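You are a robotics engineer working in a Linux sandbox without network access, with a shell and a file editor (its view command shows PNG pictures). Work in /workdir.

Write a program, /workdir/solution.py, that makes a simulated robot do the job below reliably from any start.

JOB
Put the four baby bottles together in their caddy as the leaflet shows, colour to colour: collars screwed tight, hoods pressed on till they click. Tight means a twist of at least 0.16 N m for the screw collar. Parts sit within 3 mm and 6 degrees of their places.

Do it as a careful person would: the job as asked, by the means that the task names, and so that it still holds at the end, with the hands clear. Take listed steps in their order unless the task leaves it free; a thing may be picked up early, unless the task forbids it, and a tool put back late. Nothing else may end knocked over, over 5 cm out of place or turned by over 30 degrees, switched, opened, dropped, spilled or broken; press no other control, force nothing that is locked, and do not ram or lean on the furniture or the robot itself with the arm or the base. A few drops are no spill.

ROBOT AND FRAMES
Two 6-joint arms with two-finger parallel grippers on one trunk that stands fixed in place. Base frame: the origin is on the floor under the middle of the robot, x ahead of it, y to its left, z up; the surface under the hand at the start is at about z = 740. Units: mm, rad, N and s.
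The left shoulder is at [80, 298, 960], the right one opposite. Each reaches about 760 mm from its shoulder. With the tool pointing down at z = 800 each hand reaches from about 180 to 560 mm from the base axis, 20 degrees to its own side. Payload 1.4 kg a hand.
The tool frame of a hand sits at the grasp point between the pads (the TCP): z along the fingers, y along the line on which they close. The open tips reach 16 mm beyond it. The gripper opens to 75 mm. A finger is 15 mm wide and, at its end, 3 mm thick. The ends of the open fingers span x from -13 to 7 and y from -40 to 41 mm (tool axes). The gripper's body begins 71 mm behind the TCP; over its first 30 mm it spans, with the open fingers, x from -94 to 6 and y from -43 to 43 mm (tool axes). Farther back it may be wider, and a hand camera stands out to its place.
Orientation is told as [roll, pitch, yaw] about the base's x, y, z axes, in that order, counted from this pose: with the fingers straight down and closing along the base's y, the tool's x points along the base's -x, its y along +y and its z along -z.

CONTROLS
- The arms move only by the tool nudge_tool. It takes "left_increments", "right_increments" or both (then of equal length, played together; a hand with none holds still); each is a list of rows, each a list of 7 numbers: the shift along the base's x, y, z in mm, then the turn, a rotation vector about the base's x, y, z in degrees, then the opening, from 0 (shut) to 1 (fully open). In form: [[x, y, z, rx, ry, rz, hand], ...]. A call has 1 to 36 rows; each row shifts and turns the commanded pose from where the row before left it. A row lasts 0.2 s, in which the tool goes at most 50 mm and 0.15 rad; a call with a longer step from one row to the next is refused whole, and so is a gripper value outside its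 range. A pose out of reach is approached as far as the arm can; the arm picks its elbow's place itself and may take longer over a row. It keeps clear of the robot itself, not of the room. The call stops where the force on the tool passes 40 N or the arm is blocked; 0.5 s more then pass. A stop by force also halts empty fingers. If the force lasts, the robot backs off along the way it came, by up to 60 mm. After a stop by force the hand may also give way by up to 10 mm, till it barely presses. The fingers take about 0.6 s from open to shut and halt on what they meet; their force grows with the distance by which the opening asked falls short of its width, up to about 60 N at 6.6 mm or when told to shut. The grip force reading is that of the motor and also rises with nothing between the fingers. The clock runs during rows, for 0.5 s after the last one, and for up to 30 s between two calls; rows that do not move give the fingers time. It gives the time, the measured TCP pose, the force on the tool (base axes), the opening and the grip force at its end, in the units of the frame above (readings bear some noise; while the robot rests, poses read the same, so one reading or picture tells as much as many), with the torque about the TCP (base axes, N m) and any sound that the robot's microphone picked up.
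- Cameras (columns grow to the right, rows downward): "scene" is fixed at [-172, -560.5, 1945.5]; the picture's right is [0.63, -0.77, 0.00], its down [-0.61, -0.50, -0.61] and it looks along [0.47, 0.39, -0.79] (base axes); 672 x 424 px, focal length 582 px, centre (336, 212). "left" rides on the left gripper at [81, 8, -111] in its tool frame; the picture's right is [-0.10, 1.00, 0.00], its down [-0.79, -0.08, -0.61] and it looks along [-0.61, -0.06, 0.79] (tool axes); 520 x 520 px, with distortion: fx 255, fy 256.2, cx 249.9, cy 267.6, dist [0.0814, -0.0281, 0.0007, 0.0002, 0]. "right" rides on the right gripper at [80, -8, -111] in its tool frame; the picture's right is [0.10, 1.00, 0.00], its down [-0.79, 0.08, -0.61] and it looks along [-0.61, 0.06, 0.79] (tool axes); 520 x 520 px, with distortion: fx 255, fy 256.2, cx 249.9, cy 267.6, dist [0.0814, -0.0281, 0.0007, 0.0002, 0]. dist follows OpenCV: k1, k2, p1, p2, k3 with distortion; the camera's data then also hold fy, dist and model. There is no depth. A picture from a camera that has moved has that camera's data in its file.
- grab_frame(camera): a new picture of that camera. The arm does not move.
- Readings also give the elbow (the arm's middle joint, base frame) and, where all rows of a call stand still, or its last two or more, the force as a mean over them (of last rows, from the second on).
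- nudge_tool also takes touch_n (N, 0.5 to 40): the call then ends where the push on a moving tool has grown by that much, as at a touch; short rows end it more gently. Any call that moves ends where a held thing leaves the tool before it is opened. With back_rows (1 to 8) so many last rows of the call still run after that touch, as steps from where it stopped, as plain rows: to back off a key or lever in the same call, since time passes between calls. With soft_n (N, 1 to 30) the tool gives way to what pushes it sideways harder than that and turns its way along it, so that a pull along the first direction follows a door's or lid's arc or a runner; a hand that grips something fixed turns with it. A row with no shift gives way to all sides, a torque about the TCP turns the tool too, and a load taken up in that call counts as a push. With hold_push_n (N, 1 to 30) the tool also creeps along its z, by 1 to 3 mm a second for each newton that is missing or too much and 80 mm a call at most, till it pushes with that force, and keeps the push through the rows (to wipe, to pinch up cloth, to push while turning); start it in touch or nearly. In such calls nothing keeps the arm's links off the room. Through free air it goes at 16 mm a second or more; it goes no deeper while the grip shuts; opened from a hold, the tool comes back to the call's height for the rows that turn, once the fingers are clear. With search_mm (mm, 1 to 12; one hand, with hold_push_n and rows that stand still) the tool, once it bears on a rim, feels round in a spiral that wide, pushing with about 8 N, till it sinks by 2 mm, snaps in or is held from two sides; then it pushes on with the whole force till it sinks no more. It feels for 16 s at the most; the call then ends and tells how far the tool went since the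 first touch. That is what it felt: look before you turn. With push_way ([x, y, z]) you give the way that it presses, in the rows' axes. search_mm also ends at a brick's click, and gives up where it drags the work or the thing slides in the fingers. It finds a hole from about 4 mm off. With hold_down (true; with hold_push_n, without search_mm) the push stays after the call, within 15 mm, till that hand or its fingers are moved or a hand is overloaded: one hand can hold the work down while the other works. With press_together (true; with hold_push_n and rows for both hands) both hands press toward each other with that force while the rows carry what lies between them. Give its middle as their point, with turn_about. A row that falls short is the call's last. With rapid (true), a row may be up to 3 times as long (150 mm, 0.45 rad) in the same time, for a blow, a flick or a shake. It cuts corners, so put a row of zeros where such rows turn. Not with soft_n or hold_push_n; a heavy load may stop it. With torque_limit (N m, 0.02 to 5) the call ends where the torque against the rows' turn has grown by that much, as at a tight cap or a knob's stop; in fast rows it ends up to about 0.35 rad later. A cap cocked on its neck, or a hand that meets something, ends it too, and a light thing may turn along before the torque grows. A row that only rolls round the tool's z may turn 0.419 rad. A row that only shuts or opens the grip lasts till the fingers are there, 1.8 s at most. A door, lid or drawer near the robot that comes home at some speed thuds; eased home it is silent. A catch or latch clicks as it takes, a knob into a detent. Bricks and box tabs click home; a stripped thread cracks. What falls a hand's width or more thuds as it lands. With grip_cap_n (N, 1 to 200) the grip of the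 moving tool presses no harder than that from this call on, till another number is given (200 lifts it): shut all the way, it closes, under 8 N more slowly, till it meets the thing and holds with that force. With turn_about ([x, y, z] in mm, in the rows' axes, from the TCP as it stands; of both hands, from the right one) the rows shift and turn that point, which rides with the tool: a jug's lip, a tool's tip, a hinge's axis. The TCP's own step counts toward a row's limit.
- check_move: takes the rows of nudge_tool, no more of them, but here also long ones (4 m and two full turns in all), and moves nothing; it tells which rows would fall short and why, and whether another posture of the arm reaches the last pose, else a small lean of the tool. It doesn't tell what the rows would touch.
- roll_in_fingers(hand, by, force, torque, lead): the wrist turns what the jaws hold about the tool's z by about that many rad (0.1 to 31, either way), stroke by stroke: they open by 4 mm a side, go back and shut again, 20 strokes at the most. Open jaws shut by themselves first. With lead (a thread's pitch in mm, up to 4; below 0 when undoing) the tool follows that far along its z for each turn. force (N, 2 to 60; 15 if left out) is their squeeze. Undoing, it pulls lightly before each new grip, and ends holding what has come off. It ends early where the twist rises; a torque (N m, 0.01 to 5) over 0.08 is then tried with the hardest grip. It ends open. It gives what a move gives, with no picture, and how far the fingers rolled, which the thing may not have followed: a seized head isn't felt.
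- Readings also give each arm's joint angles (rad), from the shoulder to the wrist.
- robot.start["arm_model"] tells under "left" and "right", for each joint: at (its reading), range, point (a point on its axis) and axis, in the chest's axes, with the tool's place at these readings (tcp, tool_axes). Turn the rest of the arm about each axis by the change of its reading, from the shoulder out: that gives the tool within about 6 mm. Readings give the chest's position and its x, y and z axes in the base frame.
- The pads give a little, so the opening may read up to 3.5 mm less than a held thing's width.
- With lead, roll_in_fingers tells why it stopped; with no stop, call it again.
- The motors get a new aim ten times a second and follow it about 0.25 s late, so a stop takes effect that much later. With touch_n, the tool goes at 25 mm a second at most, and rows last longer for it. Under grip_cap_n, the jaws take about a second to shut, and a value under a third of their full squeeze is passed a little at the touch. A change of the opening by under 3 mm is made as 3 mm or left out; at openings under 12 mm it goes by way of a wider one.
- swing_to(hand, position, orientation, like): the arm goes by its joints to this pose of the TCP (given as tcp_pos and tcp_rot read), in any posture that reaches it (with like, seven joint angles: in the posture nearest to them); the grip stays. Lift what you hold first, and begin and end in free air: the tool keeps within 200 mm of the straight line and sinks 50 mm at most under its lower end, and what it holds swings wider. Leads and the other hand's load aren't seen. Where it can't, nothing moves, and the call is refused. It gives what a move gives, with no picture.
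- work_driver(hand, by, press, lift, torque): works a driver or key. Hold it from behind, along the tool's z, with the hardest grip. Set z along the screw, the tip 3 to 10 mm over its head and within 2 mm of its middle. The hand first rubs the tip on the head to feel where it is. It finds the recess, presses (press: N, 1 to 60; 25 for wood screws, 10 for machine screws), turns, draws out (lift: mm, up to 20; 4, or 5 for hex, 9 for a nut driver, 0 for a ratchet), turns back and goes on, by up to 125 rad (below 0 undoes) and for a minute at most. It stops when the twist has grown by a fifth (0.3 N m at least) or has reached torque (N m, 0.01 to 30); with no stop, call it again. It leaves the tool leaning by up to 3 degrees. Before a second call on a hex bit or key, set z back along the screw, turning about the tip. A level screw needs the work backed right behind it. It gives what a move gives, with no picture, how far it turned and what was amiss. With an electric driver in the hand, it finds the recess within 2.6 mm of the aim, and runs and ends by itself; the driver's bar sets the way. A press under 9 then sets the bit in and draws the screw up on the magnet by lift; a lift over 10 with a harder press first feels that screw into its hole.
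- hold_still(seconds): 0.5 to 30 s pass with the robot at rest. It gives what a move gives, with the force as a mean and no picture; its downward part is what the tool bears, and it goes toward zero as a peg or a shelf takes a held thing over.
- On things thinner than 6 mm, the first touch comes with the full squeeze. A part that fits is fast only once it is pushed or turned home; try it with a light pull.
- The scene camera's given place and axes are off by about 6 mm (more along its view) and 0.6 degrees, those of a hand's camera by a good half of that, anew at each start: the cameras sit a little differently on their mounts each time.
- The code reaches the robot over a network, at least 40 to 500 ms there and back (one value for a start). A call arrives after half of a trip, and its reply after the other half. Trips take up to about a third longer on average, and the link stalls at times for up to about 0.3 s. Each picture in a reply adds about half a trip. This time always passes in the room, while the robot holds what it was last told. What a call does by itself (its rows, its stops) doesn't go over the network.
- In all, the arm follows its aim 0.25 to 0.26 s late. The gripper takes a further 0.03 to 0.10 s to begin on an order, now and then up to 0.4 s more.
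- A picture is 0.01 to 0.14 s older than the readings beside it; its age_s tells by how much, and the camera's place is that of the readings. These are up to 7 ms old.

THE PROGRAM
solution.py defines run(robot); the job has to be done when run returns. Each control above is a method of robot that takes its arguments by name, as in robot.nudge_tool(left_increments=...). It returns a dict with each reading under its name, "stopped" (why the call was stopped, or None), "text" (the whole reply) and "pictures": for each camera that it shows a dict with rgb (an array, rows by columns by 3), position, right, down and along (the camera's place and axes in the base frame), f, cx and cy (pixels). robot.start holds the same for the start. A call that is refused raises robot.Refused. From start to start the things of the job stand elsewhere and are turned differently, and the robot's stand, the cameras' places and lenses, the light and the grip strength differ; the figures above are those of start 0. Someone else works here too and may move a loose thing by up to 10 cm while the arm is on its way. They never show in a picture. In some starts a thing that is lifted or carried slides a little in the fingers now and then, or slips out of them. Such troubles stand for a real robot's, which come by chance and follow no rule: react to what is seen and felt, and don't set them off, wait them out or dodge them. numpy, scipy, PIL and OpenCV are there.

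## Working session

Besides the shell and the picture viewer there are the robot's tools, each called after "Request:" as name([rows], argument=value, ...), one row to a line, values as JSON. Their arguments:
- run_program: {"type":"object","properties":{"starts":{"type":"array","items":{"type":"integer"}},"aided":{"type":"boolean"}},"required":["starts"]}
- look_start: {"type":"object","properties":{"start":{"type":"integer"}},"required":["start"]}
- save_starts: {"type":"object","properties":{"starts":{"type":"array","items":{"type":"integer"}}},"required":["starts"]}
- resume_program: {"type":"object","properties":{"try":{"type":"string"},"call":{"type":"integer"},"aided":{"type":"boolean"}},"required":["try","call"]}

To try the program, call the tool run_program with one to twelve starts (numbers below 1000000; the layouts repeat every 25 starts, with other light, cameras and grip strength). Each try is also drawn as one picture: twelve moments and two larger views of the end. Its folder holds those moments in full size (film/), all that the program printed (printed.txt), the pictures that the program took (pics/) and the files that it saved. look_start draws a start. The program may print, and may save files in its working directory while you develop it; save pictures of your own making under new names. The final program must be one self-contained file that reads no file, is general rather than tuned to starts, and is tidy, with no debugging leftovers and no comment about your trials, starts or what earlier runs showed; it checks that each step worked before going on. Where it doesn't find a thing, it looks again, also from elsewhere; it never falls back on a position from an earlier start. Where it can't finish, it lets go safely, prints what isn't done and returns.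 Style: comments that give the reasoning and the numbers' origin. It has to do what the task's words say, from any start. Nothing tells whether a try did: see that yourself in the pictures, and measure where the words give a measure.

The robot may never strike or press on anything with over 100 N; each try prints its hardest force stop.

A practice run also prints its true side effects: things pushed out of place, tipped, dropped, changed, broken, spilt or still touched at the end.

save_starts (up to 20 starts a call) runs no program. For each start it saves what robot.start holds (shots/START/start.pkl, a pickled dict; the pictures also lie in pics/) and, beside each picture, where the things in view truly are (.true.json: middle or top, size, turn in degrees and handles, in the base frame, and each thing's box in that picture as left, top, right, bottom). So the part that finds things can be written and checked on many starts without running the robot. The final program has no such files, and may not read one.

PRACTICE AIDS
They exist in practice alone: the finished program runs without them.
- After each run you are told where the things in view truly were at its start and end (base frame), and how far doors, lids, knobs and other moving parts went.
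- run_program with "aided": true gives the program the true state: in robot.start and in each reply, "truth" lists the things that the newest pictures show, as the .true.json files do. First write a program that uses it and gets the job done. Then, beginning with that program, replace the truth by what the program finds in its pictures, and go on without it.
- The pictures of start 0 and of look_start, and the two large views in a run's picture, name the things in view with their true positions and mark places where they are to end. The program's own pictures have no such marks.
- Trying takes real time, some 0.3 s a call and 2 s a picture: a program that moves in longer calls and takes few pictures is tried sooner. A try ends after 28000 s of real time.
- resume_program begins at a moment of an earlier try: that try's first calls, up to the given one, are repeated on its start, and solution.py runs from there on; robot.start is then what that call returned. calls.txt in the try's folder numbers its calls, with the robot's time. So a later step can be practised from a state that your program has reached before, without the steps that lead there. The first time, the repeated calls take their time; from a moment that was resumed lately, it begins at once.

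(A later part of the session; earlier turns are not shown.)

```bash
cd /workdir && wc -l src/*.py && cat src/8_job.py
```

```text
   215 src/1_base.py
   390 src/2_vision.py
   490 src/3_map.py
   202 src/4_room.py
   217 src/5_arm.py
   229 src/6_plan.py
   447 src/7_bench.py
   541 src/8_job.py
  2731 total

# --------------------------------------------------------------------------- the job

CUP = Grip(13, (-24, 66), 75, 64.2, 50)
HANDLE = Grip(62, (36, 72), 75, 53.5, 50)           # a bottle in its cup, by the clear part and past all that is on it
RACK_TOP = Grip(67, (-18, 36), 75, 45, 30)          # across the rack's top plate
HOOK = Grip(-7.5, (-114, -66, 66, 114), 0, 0, 10, 16, fits=False)   # the shut fingers' tip, about a level axis
BAND = Grip(3, (-24, 48), 68, 52.5, 60)             # the collar's knurled band
TIPS = Grip(50.4, (-12, 48), 0, 0, 10, 16)          # shut fingers 3 mm over the hood's flat top
CLOCKWISE = -np.radians(np.arange(0, 360, 4))
TIGHT, CLICKED = 89.5, 100.5                        # heights over the bottle's foot of a collar and a hood that are home
TWIST = .17                                         # N m; the job asks for 0.16
PITCH = 3.8                                         # mm; the collar sinks by 5.5 mm on its way
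RUN_DOWN = 600                                      # degrees; a collar goes down its thread in some 525
COMPASS = about(2, np.arange(12) * np.pi / 6)[..., 0]
STEPS = ("bottle", "vent", "teat", "collar", "hood")


class Stroke:
    """A turn of a collar by one arm, in one lean, while it presses down."""

    def __init__(self, choices, lean, spins, press):
        self.side, self.lean, self.spins, self.press = choices.side, lean, spins, press
        self.backs, self.degrees = choices.back[lean, spins], 4 * (len(spins) - 1)

    def tools(self, collar):
        return BAND.tools(collar.position, UP, CLOCKWISE[self.spins])[self.lean]


class Job(Bench):
    """The leaflet's steps."""

    def __init__(self, robot):
        super().__init__(robot)
        self.done = {colour: [] for colour in COLOURS}
        self.nearer = 0                             # mm; how much nearer than usual the cups are wanted

    def open_seats(self, kind):
        return [colour for colour in COLOURS if kind not in self.done[colour]]

    def parts(self, kind):
        """One loose part for each open seat of this kind, as far as they are known."""
        if kind in ("vent", "teat"):
            return self.loose(kind)[:len(self.open_seats(kind))]
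        return [body for colour in self.open_seats(kind) for body in self.loose(kind, colour)[:1]]

    def complete(self, *kinds):
        return all(len(self.parts(kind)) == len(self.open_seats(kind)) for kind in kinds)

    def attempt(self, step, *arguments, tries=20):
        """Repeat a step till it says that it is done.  A move that goes well counts as a quarter of a try."""
        self.shunned.clear()
        while tries > 0:
            try:
                self.planned = None
                self.recover()
                if step(*arguments):
                    return
                tries -= .25
            except (Trouble, self.robot.Refused) as trouble:
                print(f"Trying again: {trouble}.")
                tries -= 1
                # Where no plan was found at all, those that went wrong before get another chance.
                self.shunned[:] = [] if self.planned is None else self.shunned + [self.planned]
        raise Trouble("too many tries went wrong")

    def find_all(self):
        self.search(lambda: self.complete("cup", *STEPS), least=3)
        if not self.complete("cup"):
            raise Trouble("the caddy was not found")
        self.cups.update({cup.colour: cup for cup in self.parts("cup")})
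        for body in [b for b in self.world.bodies if b.kind == "cup" and b not in self.cups.values()]:
            self.world.remove(body)
        self.home = self.caddy()
        footprint(plate_of(self.home), self.ground.plates)
        self.ground.outline_things()
        self.rack_home = self.ground.rack
        return True

    # ---- the caddy

    def at_home(self, caddy, slack=0):
        """The job lets a thing end 5 cm and 30 degrees from its place; the slack takes up half of the margin."""
        distance, angle = gap(caddy, self.home)
        return (distance < 42.5 + 3.5 * slack) & (angle < np.radians(24.5 + 2.5 * slack))

    def best_slide(self, goals, further=lambda goal, blockers: 0):
        """The best place for the caddy, of its own and these, and the parts that stand in its way there.

        A bottle spins in its cup unless it is pressed down with some 24 N, which an arm gives up to
        550 mm from its shoulder.  A slide that has to be undone at the end is the last resort.
        """
        caddy, cups = self.caddy(), np.array([cup.position for cup in self.cups.values()])
        goals = np.array([caddy, *goals])
        moved = apply(goals @ inverse(caddy), cups)
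        far = np.min([norm(moved[..., :2] - shoulder[:2]) for shoulder in SHOULDER.values()], 0).max(1) + self.nearer
        slide = norm(moved - cups).max(1)
        stays = np.arange(len(goals)) == 0
        cost = (np.maximum(far[:, None] - (500, 535, 548), 0) @ (1, 2, 6) + .1 * slide + 20 * ~stays
                + 60 * ~self.at_home(goals, stays) + np.maximum(gap(goals, self.home)[0] - 45, 0))
        fixed, rim = distance_to((self.ground.heights() > 0) | ~self.ground.table), rim_of(PLATE)
        others = {b: b.points() for b in self.world.bodies if b not in self.stacks()}
        best = cost[0] + further(caddy, []), caddy, []
        for index in np.argsort(cost[1:]) + 1:
            if cost[index] >= best[0]:
                break
            way = between(caddy, goals[index], 4)
            if fixed[cells_of(apply(way, rim))].min() < min(10, fixed[cells_of(apply(caddy, rim))].min()):
                continue
            blockers = [b for b, points in others.items()
                        if (abs(apply(inverse(way), points)[..., :2]) < PLATE[:2] + 8).all(-1).any()]
            total = cost[index] + sum(3 if b.kind == "bottle" else 8 for b in blockers)
            if total < best[0]:
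                best = min(best, (total + further(goals[index], blockers), goals[index], blockers), key=lambda each: each[0])
        return best[1:]

    def move_caddy(self, goal, blockers):
        """Set aside one of the parts in the caddy's way, or else slide it.  False if nothing is moved."""
        if blockers:
            self.set_aside(min(blockers, key=lambda body: self.source(body).cost.min()), swept(self.caddy(), goal, 12))
            return True
        return not np.array_equal(goal, self.caddy()) and self.slide_caddy(goal)

    def bring_caddy(self):
        """One move towards having the caddy near enough to press on.  True once no move is worth it."""
        goals = [pose(about(2, angle) @ self.home[:3, :3], self.home[:3, 3] + (x, y, 0))
                 for x in range(-150, 1, 6) for y in range(-42, 43, 6) for angle in np.radians(np.arange(-24, 25, 2))]
        return not self.move_caddy(*self.best_slide(goals))

    def shift_caddy(self, body):
        """One move towards getting a part out from behind the bottles.  False if no move is worth it."""
        def fetching(goal, blockers):
            return np.inf if body in blockers else 15 * self.with_caddy(goal).source(body, *blockers).cost.min()

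        caddy, stacks = self.caddy(), self.stacks()
        if body in stacks or not self.source(body, *stacks).cost.min() + RELAY < self.source(body).cost.min():
            return False
        goal, blockers = self.best_slide(shifted(caddy, np.vstack([length * COMPASS for length in (35, 70, 110)])), fetching)
        if not self.move_caddy(goal, blockers):
            return False
        if not blockers:                            # at once, before the caddy is brought back
            self.set_aside(body, swept(caddy, self.caddy(), 40))
        return True

    def return_caddy(self):
        if self.at_home(self.caddy(), 1):
            return True
        if not self.slide_caddy(between(self.caddy(), self.home, 3)[1]):
            raise Trouble("the caddy cannot be put back")
        return False

    def slide_caddy(self, goal):
        """Slide the caddy by an empty cup, which turns it too, or else by a bottle near its middle.  False if neither can."""
        caddy, offers = self.caddy(), []
        after = self.room(*self.stacks())
        for cup in self.cups.values():
            motion, before, outer = goal @ inverse(caddy), self.room(cup), norm(cup.position - caddy[:3, 3])
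            end, grip, extra = apply(motion, cup.position[None])[0], CUP, outer / 60
            if cup.kind == "bottle":
                motion, grip, extra = pose(np.eye(3), end - cup.position), HANDLE, 10 + outer / 8 - norm(end - cup.position) / 10
            for side in SIDE:
                here = Choices(self.world, before, side, grip, cup.position, UP)
                there = Choices(self.world, after, side, grip, end, UP, spins=SPINS + turn_of(motion[:3, :3])[2])
                cost = here.cost + there.cost + extra
                best = np.unravel_index(cost.argmin(), cost.shape)
                offers.append((cost[best], side, cup, grip, motion, here.tools[best], here.back[best], there.back[best]))
        cost, side, cup, grip, motion, tool, back, away = min(offers, key=lambda offer: offer[0])
        if cost == np.inf:
            return False
        arm = self.use(side)
        arm.opening = grip.opening
        self.approach(arm, cup, tool, back)
        arm.shut(grip.force)
        if abs(arm.width - grip.width) > 4:
            raise Trouble("the caddy is not in the fingers")
        start = arm.tool
        try:
            arm.line(motion @ start, 4)
        finally:
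            moved = levelled(arm.tool @ inverse(start), cup.position)
            self.world.move(self.stacks(), moved, spread(4, 0, 0, .03 if grip is CUP else .15))
        arm.relax()
        arm.open(grip.opening)
        arm.back = away
        arm.leave()
        self.find_caddy()
        return True

    # ---- the rack

    def shift_rack(self, body):
        """One move towards having the rack where the hand gets at this part.  False if no move is worth it.

        It stays within 38 mm and 22 degrees of its place, so it need not be put back.
        """
        rack, home, least = self.ground.rack, self.rack_home, self.source(body).cost.min() - RELAY
        if least < 0 or norm(self.ground.off_rack(body.position[None])[0]) > 160:
            return False
        others = {b: b.points() for b in self.world.bodies if norm((b.position - rack[:3, 3])[:2]) < 300}
        fixed, rim = distance_to((self.ground.board > 0) | footprint(plate_of(self.caddy())) | ~self.ground.table), rim_of(RACK_FOOT)
        fetching = {b: np.inf if b is body or b.placed else RELAY + self.source(b).cost.min() for b in others}

        def beside(racks, points):
            return (abs(apply(inverse(racks), points)[..., :2]) - RACK_FOOT[:2]).max(-1).min()

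        best = None
        for angle in np.radians((0, -11, 11, -22, 22)):
            for shift in 38 * COMPASS:
                goal = pose(about(2, angle) @ home[:3, :3], home[:3, 3] + shift)
                way = between(rack, goal, 4)
                blockers = [b for b, points in others.items() if beside(way, points) < min(8, beside(rack, points) - 1)]
                cost = abs(angle) + sum(fetching[b] for b in blockers)
                if cost < least and fixed[cells_of(apply(way, rim))].min() >= min(10, fixed[cells_of(apply(rack, rim))].min()):
                    cost += self.with_rack(goal).source(body, *blockers).cost.min()
                    if cost < least:
                        least, best = cost, (goal, blockers)
        if best is None:
            return False
        goal, blockers = best
        if blockers:
            self.set_aside(min(blockers, key=fetching.get), widened(footprint(apply(np.array([rack, goal]), rim)), 40))
            return True
        return self.move_rack(goal)

    def move_rack(self, goal):
        """Lift the rack a little by the middle of its top plate and set it down at the goal.  False if no arm can."""
        rack, room, offers = self.ground.rack, self.with_rack(np.eye(4)).room(), []
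        for side in SIDE:
            here, there = (Choices(self.world, room, side, RACK_TOP, place[:3, 3], UP, [8 * UP],
                                   turn_of(place[:3, :3])[2] + np.array([0, np.pi])) for place in (rack, goal))
            cost = here.cost + there.cost
            best = np.unravel_index(cost.argmin(), cost.shape)
            offers.append((cost[best], side, here.tools[best], there.tools[best]))
        cost, side, tool, end = min(offers, key=lambda offer: offer[0])
        if cost == np.inf:
            return False
        arm = self.use(side)
        arm.opening, self.planned = RACK_TOP.opening, tool
        arm.travel(arm.joints([shifted(tool, STANDOFF * UP)])[0], self.room())
        arm.back, self.rack_lost = STANDOFF * UP, True
        for over in (25, 0):
            view, plate = self.look(arm), apply(inverse(self.camera(arm)) @ rack, rim_of(RACK - (10, 10, 0)))
            if view.coloured("wood", view.project(plate), 0).mean() > .15:
                raise Trouble("the rack is not where it was")
            arm.settle(shifted(tool, over * UP), 2, 2.5)
        arm.shut(RACK_TOP.force)
        if abs(arm.width - RACK_TOP.width) > 4:
            raise Trouble("the rack is not in the fingers")
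        try:
            for place in shifted(tool, 7 * UP), shifted(end, 7 * UP), end:
                arm.line(place, 3)
        finally:
            self.ground.rack = levelled(arm.tool @ inverse(tool), rack[:3, 3]) @ rack
        arm.relax()
        arm.open(RACK_TOP.opening)
        arm.leave()
        self.find_rack()
        return True

    # ---- the parts

    def seat(self, kind, colour, *without):
        base, (height, rise, _, _) = self.cups[colour], SEATS[kind]
        room = self.room(*self.beneath(base.position), *self.lying_on(kind, colour), *without)
        return Station(self.world, room, GRIPS[kind], base.position + height * UP, UP, [rise / 2 * UP, (rise + 6) * UP], base)

    def lying_on(self, kind, colour):
        place = self.cups[colour].position + SEATS[kind].height * UP
        return [b for b in self.loose(kind) if norm(b.position - place) < 20]

    def seated(self, body, colour):
        """Whether a part is on its seat.  Level and low enough, it is round or in the part below, which centres it."""
        off = body.position - self.cups[colour].position - SEATS[body.kind].height * UP
        lowest = -8 if body.kind == "collar" else -3.5
        return norm(off[:2]) < 4.5 and lowest < off[2] < 2.3 and body.axis[2] > np.cos(np.radians(5))

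    def merge(self, body, colour, height):
        """From now on the part is one body with its bottle.  What it hides is no longer looked for."""
        self.done[colour].append(body.kind)
        if body.kind == "bottle":
            self.world.remove(self.cups[colour])
            body.placed, self.cups[colour] = True, body
            body.layers.append(("cup", colour, -height))
            return
        self.world.remove(body)
        hidden, stack = {"teat": "vent", "hood": "teat"}.get(body.kind), self.cups[colour]
        stack.layers = [layer for layer in stack.layers if layer[0] != hidden] + [(body.kind, body.colour, height)]

    def fit(self, kind):
        """One move towards having a part of this kind on each bottle.  True once all four are there."""
        self.ground.outline_things()
        for colour in self.open_seats(kind):
            for body in self.lying_on(kind, colour):
                if body.seen < 4 and not self.seated(body, colour):
                    self.inspect(body.position, kind)
                if body not in self.world.bodies:
                    return False
                if self.seated(body, colour) or kind == "hood" and (kind, colour) in self.snapped:
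                    if self.caddy_ready or kind not in ("collar", "hood"):
                        self.merge(body, colour, self.finish(body))
                        return False
        colours = self.open_seats(kind)
        if not colours:
            return True
        if self.complete(kind):                     # a later part that the map lacks could be run into
            self.search(lambda: self.complete(*STEPS), most=4)
        if not self.complete(kind):
            if not self.search(lambda: self.complete(kind), kind):
                raise Trouble(f"a {kind} is missing")
            return False
        if not self.caddy_ready:
            self.caddy_ready = self.bring_caddy()
            return False
        bodies = self.parts(kind)
        for body in bodies:
            if body.tipped:
                if not (self.shift_rack(body) or self.shift_caddy(body)):
                    self.stand_up(body)
                return False
        sources, seats = [self.source(body) for body in bodies], [self.seat(kind, colour) for colour in colours]
        fitting = np.array([[body.colour in (colour, "blue", "tan") and self.lying_on(kind, colour) in ([], [body])
                             for colour in colours] for body in bodies])
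        for stops in ([], None):
            if stops is None:
                stops = self.stops(bodies[0])
            ways = [[cheapest(source, [seat], stops) for seat in seats] for source in sources]
            costs = np.array([[way[0] for way in row] for row in ways])
            pairs = zip(*linear_sum_assignment(np.where(fitting, np.minimum(costs, 60 if stops else 3 * RELAY), 1000)))
            row, column = min(pairs, key=lambda pair: costs[pair])
            if costs[row, column] < 2 * RELAY:
                break
        if self.shift_rack(bodies[row]) or self.shift_caddy(bodies[row]):
            return False
        if costs[row, column] == np.inf:
            self.make_room(bodies[row], colours[column], stops)
        else:
            self.carry(bodies[row], sources[row], ways[row][column][1])
        return False

    def make_room(self, body, colour, stops):
        """No grip brings a part: set aside a neighbour that is in the way, draw the part nearer, or look again."""
        def cost(*without):
            return cheapest(self.source(body, *without), [self.seat(body.kind, colour, *without)], stops)[0]

        places = np.array([body.position, self.cups[colour].position])
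        others = {b: norm((places - b.position)[:, :2]).min() for b in self.world.bodies
                  if b is not body and not b.placed and b.seen >= 2}
        others = {b: distance / 50 + self.source(b).cost.min() for b, distance in others.items() if distance < 160}
        if cost(*(b for b in others if others[b] < np.inf)) < np.inf:
            self.set_aside(min(others, key=lambda b: others[b] + min(cost(b), 30)),
                           distance_to(footprint(places[:1]) | footprint(places[1:])) < 130)
        elif not (body.kind == "collar" and body.upright and self.drag(body)):
            self.inspect(body.position, body.kind)
            raise Trouble(f"there is no way to bring the {body.colour} {body.kind}")

    def drag(self, collar):
        """Draw a collar nearer with a fingertip in its hole.  False if there is no way.

        To reach farther than a grip can, the hand has to lie so flat that its camera must be at the side.
        """
        room, offers = self.room(collar), []
        dip = -17 * UP                              # from 9 mm over the hole, till the finger's flank lies on its rim
        for side, shoulder in SHOULDER.items():
            inward = unit((shoulder - collar.position) * (1, 1, 0))
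            for way in about(2, np.radians(np.arange(-45, 46, 15))) @ inward:
                for shift in np.outer((50, 75, 100), way):
                    if room.distance(collar.position + np.linspace(0, 1, 9)[:, None] * shift).min() < RADIUS["collar"]:
                        continue
                    choices = Choices(self.world, room, side, HOOK, collar.position + 26 * UP - 5 * way, cross(way, UP),
                                      [dip, dip + shift / 2, dip + shift], np.radians(np.arange(0, 360, 3)))
                    best = np.unravel_index(choices.cost.argmin(), choices.cost.shape)
                    after = Station(self.world, room, GRIPS["collar"], collar.position + shift, UP, [20 * UP]).cost.min()
                    offers.append((choices.cost[best] + min(after, 10), side, shift, choices.tools[best], choices.back[best]))
        cost, *way = min(offers, key=lambda offer: offer[0], default=[np.inf])
        if cost == np.inf:
            return False
        side, shift, tool, back = way
        arm = self.use(side)
        arm.opening = 0.0
        tool = self.approach(arm, collar, tool, back)
        for step in dip, dip + shift + 8 * unit(shift):
            arm.line(shifted(tool, step), 4)
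        collar.position = collar.position + shift
        self.world.loosen(collar, collar.rest_spread(8))
        arm.back = STANDOFF * UP
        arm.leave()
        self.look(arm)
        return True

    # ---- screwing and pressing

    def stroke(self, collar, presses, least, most):
        """The longest clockwise stroke between these degrees, under the first of these presses that allows one."""
        room = self.room(collar, *self.beneath(collar.position))
        sunk = [-6 * UP]                            # the hand sinks under the press
        both_arms = [Choices(self.world, room, side, BAND, collar.position, UP, sunk, CLOCKWISE) for side in SIDE]
        for press in presses:
            offers = []
            for choices in both_arms:
                cost = np.where(most_press(choices.side, choices.q) >= press, choices.cost, np.inf)
                cost = np.where(cost < 5, cost, np.inf)
                for degrees in range(most, least - 1, -12):
                    spins = (np.arange(len(CLOCKWISE))[:, None] + np.arange(degrees // 4 + 1)) % len(CLOCKWISE)
                    total = 12 * cost[:, spins].mean(2) - degrees
                    lean, first = np.unravel_index(total.argmin(), total.shape)
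                    offers.append((total[lean, first], choices, lean, spins[first]))
            total, choices, lean, spins = min(offers, key=lambda offer: offer[0])
            if total < np.inf:
                return Stroke(choices, lean, spins, press)
        raise Trouble(f"no arm can turn the {collar.colour} collar")

    def twist(self, arm, collar, stroke, **options):
        """Shut, press, turn and let go.  Gives why the turn stopped, if it did."""
        tools = stroke.tools(collar)
        arm.settle(tools[0], step=4)
        arm.shut(BAND.force)
        if abs(arm.width - BAND.width) > 2.5:
            raise Trouble(f"the {collar.colour} collar is not rightly in the fingers")
        path = arm.joints(tools @ inverse(tools[0]) @ arm.tool) - arm.q
        stop = arm.follow([arm.q] * 4, np.linspace(0, stroke.press, 5)[1:])
        # Counted from where the press has left the joints: the links give some 6 mm, which takes a tenth off it.
        stop = stop or arm.follow(arm.q + path[1:], stroke.press, **options)
        if not stop:
            arm.follow([arm.q] * 3, np.linspace(stroke.press, 0, 4)[1:])
            arm.relax()
        arm.open(BAND.opening)
        arm.back = stroke.backs[gap(tools, arm.tool)[1].argmin()]
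        bottle = self.cups[collar.colour]
        collar.turned += stroke.degrees * (not stop)
        height = (collar.position - bottle.position) @ bottle.axis - PITCH * stroke.degrees / 360
        self.world.loosen(bottle, spread(1, 0, 0))
        self.world.attach(collar, bottle, max(height, TIGHT), spread(.5, 1.2, .01))
        return stop

    def begin(self, collar, stroke):
        arm = self.use(stroke.side)
        arm.opening = BAND.opening
        self.approach(arm, collar, stroke.tools(collar)[0], stroke.backs[0])
        return arm

    def rewind(self, arm, collar, stroke):
        """Take the open fingers back round the collar."""
        tools = stroke.tools(collar)
        arm.must(arm.follow(arm.joints(tools[gap(tools, arm.tool)[1].argmin()::-2])))
        arm.back = stroke.backs[0]
        self.look(arm)

    def screw(self, collar):
        """Run the collar down and tighten it.

        The bottle turns along in its cup at about 0.0085 N m for each newton of press.  So 24 N
        leave the collar at 0.2 N m, and no stroke can strip the thread.
        """
        if collar.turned < RUN_DOWN:
            stroke = self.stroke(collar, (12,), 36, 180)
            arm = self.begin(collar, stroke)
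            while True:
                arm.must(self.twist(arm, collar, stroke))
                if collar.turned >= RUN_DOWN:
                    break
                self.rewind(arm, collar, stroke)
            arm.leave()
        stroke = self.stroke(collar, range(27, 19, -1), 36, 60)
        arm, tight = self.begin(collar, stroke), False
        for count in range(6):                      # two strokes to tighten, then others to feel that it holds
            if count:
                self.rewind(arm, collar, stroke)
            stop = self.twist(arm, collar, stroke, **({"torque_limit": TWIST} if count > 1 else {}))
            tight = "torque" in (stop or "")
            if tight:
                break
            if "blocked" in (stop or ""):           # the press was more than the arm can give here
                stroke.press -= 1.5
            else:
                arm.must(stop)
        arm.leave()
        self.look(arm)
        if not tight:
            raise Trouble(f"the {collar.colour} collar does not get tight")
        return TIGHT

    def click(self, hood):
        """Press the hood with the shut fingers till it is heard to snap on, which takes some 18 N."""
        room, offers = self.room(hood, *self.beneath(hood.position)), []
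        for side in SIDE:
            choices = Choices(self.world, room, side, TIPS, hood.position, UP)
            press = np.minimum(np.nan_to_num(most_press(side, choices.q)), 28)
            best = np.unravel_index((choices.cost - press).argmin(), press.shape)
            offers.append((choices.cost[best] - press[best], side, press[best], choices.tools[best], choices.back[best]))
        cost, side, press, tool, back = min(offers, key=lambda offer: offer[0])
        if cost == np.inf:
            raise Trouble(f"no arm can press the {hood.colour} hood")
        arm = self.use(side)
        arm.opening = 0.0
        tool = self.approach(arm, hood, tool, back)
        arm.line(shifted(tool, -4.5 * UP), 2)
        arm.follow([arm.q] * 12, np.linspace(0, press, 13)[1:])
        arm.follow([arm.q] * 3, np.linspace(press, 0, 4)[1:])
        arm.leave()
        self.world.loosen(hood, spread(1, 1.5, .01))
        self.look(arm)
        if arm.handled not in self.snapped:
            raise Trouble(f"the {hood.colour} hood did not click")
        return CLICKED

    def finish(self, body):
        """Do what a part on its seat still needs.  Gives its height there."""
        if body.kind not in ("collar", "hood"):
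            return SEATS[body.kind].height
        try:
            height = self.screw(body) if body.kind == "collar" else self.click(body)
        except Trouble:                             # a nearer caddy allows a harder press; three failures are worth a slide
            self.nearer, self.caddy_ready = self.nearer + 8, False
            raise
        self.nearer = 0
        return height

    def work(self):
        self.survey()
        self.attempt(self.find_all, tries=2)
        for kind in STEPS:
            self.attempt(self.fit, kind)
        self.attempt(self.return_caddy, tries=4)

    def withdraw(self):
        for arm in self.arms.values():
            arm.park(self.room())
        return True


def run(robot):
    job = Job(robot)
    for task in job.work, lambda: job.attempt(job.withdraw, tries=4):   # done or not, the hands end empty and clear
        try:
            task()
        except Trouble as trouble:
            print(f"Giving up: {trouble}.")
    for colour in COLOURS:
        missing = [kind for kind in STEPS if kind not in job.done[colour]]
        if missing:
            print(f"Not done on the {colour} bottle: {', '.join(missing)}.")
```

```bash
cd /workdir && W=200 ./lg 059_start24 514 606 '.' | cut -c1-190 | head -130
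```

```text
 515 1215 look r n2 | +purple collar [382.2 -434.1 740.] t0 s2 T [-2.2 4.1 -0.] tilt 0
 515 1215 SHIFTED_CADDY tan teat [684.1 115.5 740.8] t1 s48
 515 1215 == fit teat real 32 wait 25
 515 1215 search
 515 1215 slide_caddy [513.9 79.9] -111.0
 516 1222 approach left yellow bottle [529.6 24.7 747.9] t0 s57 q [53. 79. 143. 35. 165. 8.]
 518 1228 look l n4 | +yellow bottle [529.6 24.7 747.9] t0 s58 T [-4.6 5.3 0.1] tilt 0
 520 1231 look l n3 | -yellow bottle [529.6 24.7 747.9] t0 s58 T [-4.6 5.3 0.1] tilt 0
 522 1235 look l n2 | -yellow bottle [529.6 24.7 747.9] t0 s58 T [-4.6 5.3 0.1] tilt 0
 525 1240 look l n2 | -yellow bottle [529.6 24.7 747.9] t0 s58 T [-4.6 5.3 0.1] tilt 0
 526 1243 shut 52.9 53.4
 530 1250 find_caddy
 532 1252 look l n6 | +teal bottle [587.2 179.6 747.8] t0 s39 T [-5.2 4.4 0.2] tilt 0 | -purple bottle [489.8 -48. 748.3] t1 s52 T [-1.8 4. -0.3] tilt 0
 534 1256 look l n7 | +teal bottle [586.5 179.3 747.8] t0 s40 T [-4.5 4.7 0.2] tilt 0 | -purple bottle [489.9 -48.4 748.3] t1 s52 T [-1.9 4.4 -0.3] tilt 0
 536 1259 look l n5 | +teal bottle [586.2 179.1 747.8] t0 s41 T [-4.2 4.9 0.2] tilt 0 | -purple bottle [489.9 -48.5 748.3] t1 s52 T [-1.9 4.5 -0.3] tilt 0
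 538 1263 look l n6 | +teal bottle [586. 178.9 747.8] t0 s42 T [-4. 5.1 0.2] tilt 0 | -purple bottle [490.1 -48.6 748.3] t1 s52 T [-2.1 4.6 -0.3] tilt 0
 540 1267 look l n5 | +teal bottle [586. 179. 747.8] t0 s43 T [-4. 5. 0.2] tilt 0 | -purple bottle [490. -48.5 748.3] t1 s52 T [-2. 4.5 -0.3] tilt 0
 543 1279 look r n6 | +teal bottle [586.1 178.9 747.8] t0 s44 T [-4.1 5.1 0.2] tilt 0 | -purple bottle [489.9 -48.6 748.3] t1 s52 T [-1.9 4.6 -0.3] tilt 0
 545 1283 look r n6 | +teal bottle [586. 178.8 747.8] t0 s45 T [-4. 5.2 0.2] tilt 0 | -purple bottle [489.9 -48.7 748.3] t1 s52 T [-1.9 4.7 -0.3] tilt 0
 547 1288 look r n6 | +teal bottle [586. 178.7 747.8] t0 s46 T [-4. 5.3 0.2] tilt 0 | -purple bottle [489.9 -48.8 748.3] t1 s52 T [-1.9 4.8 -0.3] tilt 0
 547 1288 TROUBLE the caddy was not found again
 547 1288 == fit teat real 81 wait 67
 547 1288 search
 547 1288 slide_caddy [507.4 83.] -113.0
 548 1297 approach left pink bottle [553.3 104. 748.] t0 s44 q [36. 74. 152. 31. 155. -6.]
 550 1302 look l n3 | +pink bottle [553.3 104. 748.1] t0 s45 T [-4.3 5. -0.1] tilt 0
 552 1306 look l n3 | -pink bottle [553.3 104.1 748.1] t0 s45 T [-4.3 4.9 -0.1] tilt 0
 554 1309 look l n4 | -pink bottle [553.3 104.1 748.1] t0 s45 T [-4.3 4.9 -0.1] tilt 0
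 557 1317 settle 3 off [1.1 -0.4 -0.4]
 558 1317 look l n5 | -pink bottle [553.4 104. 748.] t0 s45 T [-4.4 5. -0.] tilt 0
 559 1319 shut 51.4 52.6
 563 1327 find_caddy
 565 1330 look l n7 | +teal bottle [575.6 182.8 747.8] t0 s51 T [-3.6 5.2 0.2] tilt 0 | +purple bottle [489.7 -47. 748.3] t1 s55 T [-3.7 5. -0.3] tilt 0
 565 1330 caddy [532.2 68.2] -110.0 home [53.5 20.3]
 565 1330 set_aside tan teat [684.1 115.5 740.7] t0 s61
 565 1330 take grip 26 lean 48.0 open 34 cost 1.8 0.4 RELAY [550. 345. 739.5] [0. 0. 1.]
 565 1330 approach left tan teat [684.1 115.5 740.7] t0 s61 q [17. 136. 58. 55. 104. -59.]
 567 1335 look l n2 | +tan teat [684.1 115.5 740.7] t0 s62 T [-5.1 6.5 -0.7] tilt 0
 569 1338 look l n2 | +tan teat [684.1 115.4 740.7] t0 s63 T [-5.1 6.6 -0.7] tilt 0
 571 1342 look l n1 | +tan teat [684.1 115.4 740.7] t0 s64 T [-5.1 6.6 -0.7] tilt 0
 574 1347 look l n0 | -tan teat [684.1 115.4 740.7] t0 s64 T [-5.1 6.6 -0.7] tilt 0
 575 1350 shut 10.0 4.0
 576 1352 line [-0.6 0.1 -83.7] w 7.4
 577 1352 look l n0 load ok in [26.8 -0.9 35.] a-46.2 w7.4 at [683.9 114.3 758.6] T [-6.2 7.7 -0.6] tilt 1 0.86/148 0.71/88 | Xtan teat [684.1 115.4 740.7] t0 s64 T [-6.4 6.5 17.3] tilt 1
 577 1352 put q [-9. 66. 200. -27. 161. -1.] [550. 345. 739.5] [0. 0. 1.]
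 579 1357 look l n3 load ok in [27.2 -0.5 34.5] a-46.9 w7.4 at [547.4 345.7 763.3] T [-3.8 4.7 -0.3] tilt 2 0.71/88 0.77/94
 587 1370 look l n4 | +tan teat [551.4 345.7 739.9] t0 s2 T [-5.4 5.3 0.1] tilt 0
 587 1370 SHIFTED_CADDY tan teat [684.1 115.4 740.7] t0 s64
 587 1370 == fit teat real 141 wait 119
 587 1370 search
 587 1370 == caddy [532.3 68.1] [529, 523, 531, 499]
 587 1370 slide_caddy [548.4 74.] -110.0
 588 1376 approach right yellow bottle [517.8 30.5 747.9] t0 s70 q [63. 81. 137. 29. 145. -12.]
 590 1382 look r n7 | +yellow bottle [518.3 30.3 747.9] t0 s71 T [-4.3 4.7 0.1] tilt 0
 592 1385 look r n4 | +yellow bottle [518.3 30.4 747.9] t0 s72 T [-4.3 4.6 0.1] tilt 0
 594 1389 look r n4 | -yellow bottle [518.3 30.3 747.9] t0 s72 T [-4.3 4.7 0.1] tilt 0
 598 1399 settle 4 off [-0.1 0.1 0.4]
 599 1399 look r n4 | -yellow bottle [518.2 30.2 747.9] t0 s72 T [-4.2 4.8 0.1] tilt 0
 600 1402 shut 52.5 52.9
 604 1408 find_caddy
 606 1411 look r n7 | +teal bottle [575.5 182.1 747.7] t0 s57 T [-3.5 5.9 0.3] tilt 0 | +purple bottle [489.4 -47.2 748.3] t1 s60 T [-3.4 5.2 -0.3] tilt 0
 606 1411 caddy [531.7 68.] -111.0 home [54.1 20.5]
 606 1411 == fit teat real 166 wait 142
 606 1411 search
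 606 1411 == caddy [531.7 68.] [529, 523, 530, 498]
 606 1411 slide_caddy [542.4 62.] -110.0
 606 1411 approach right yellow bottle [516.3 30.3 747.9] t0 s73 q [54. 100. 98. 75. 102. -92.]
```

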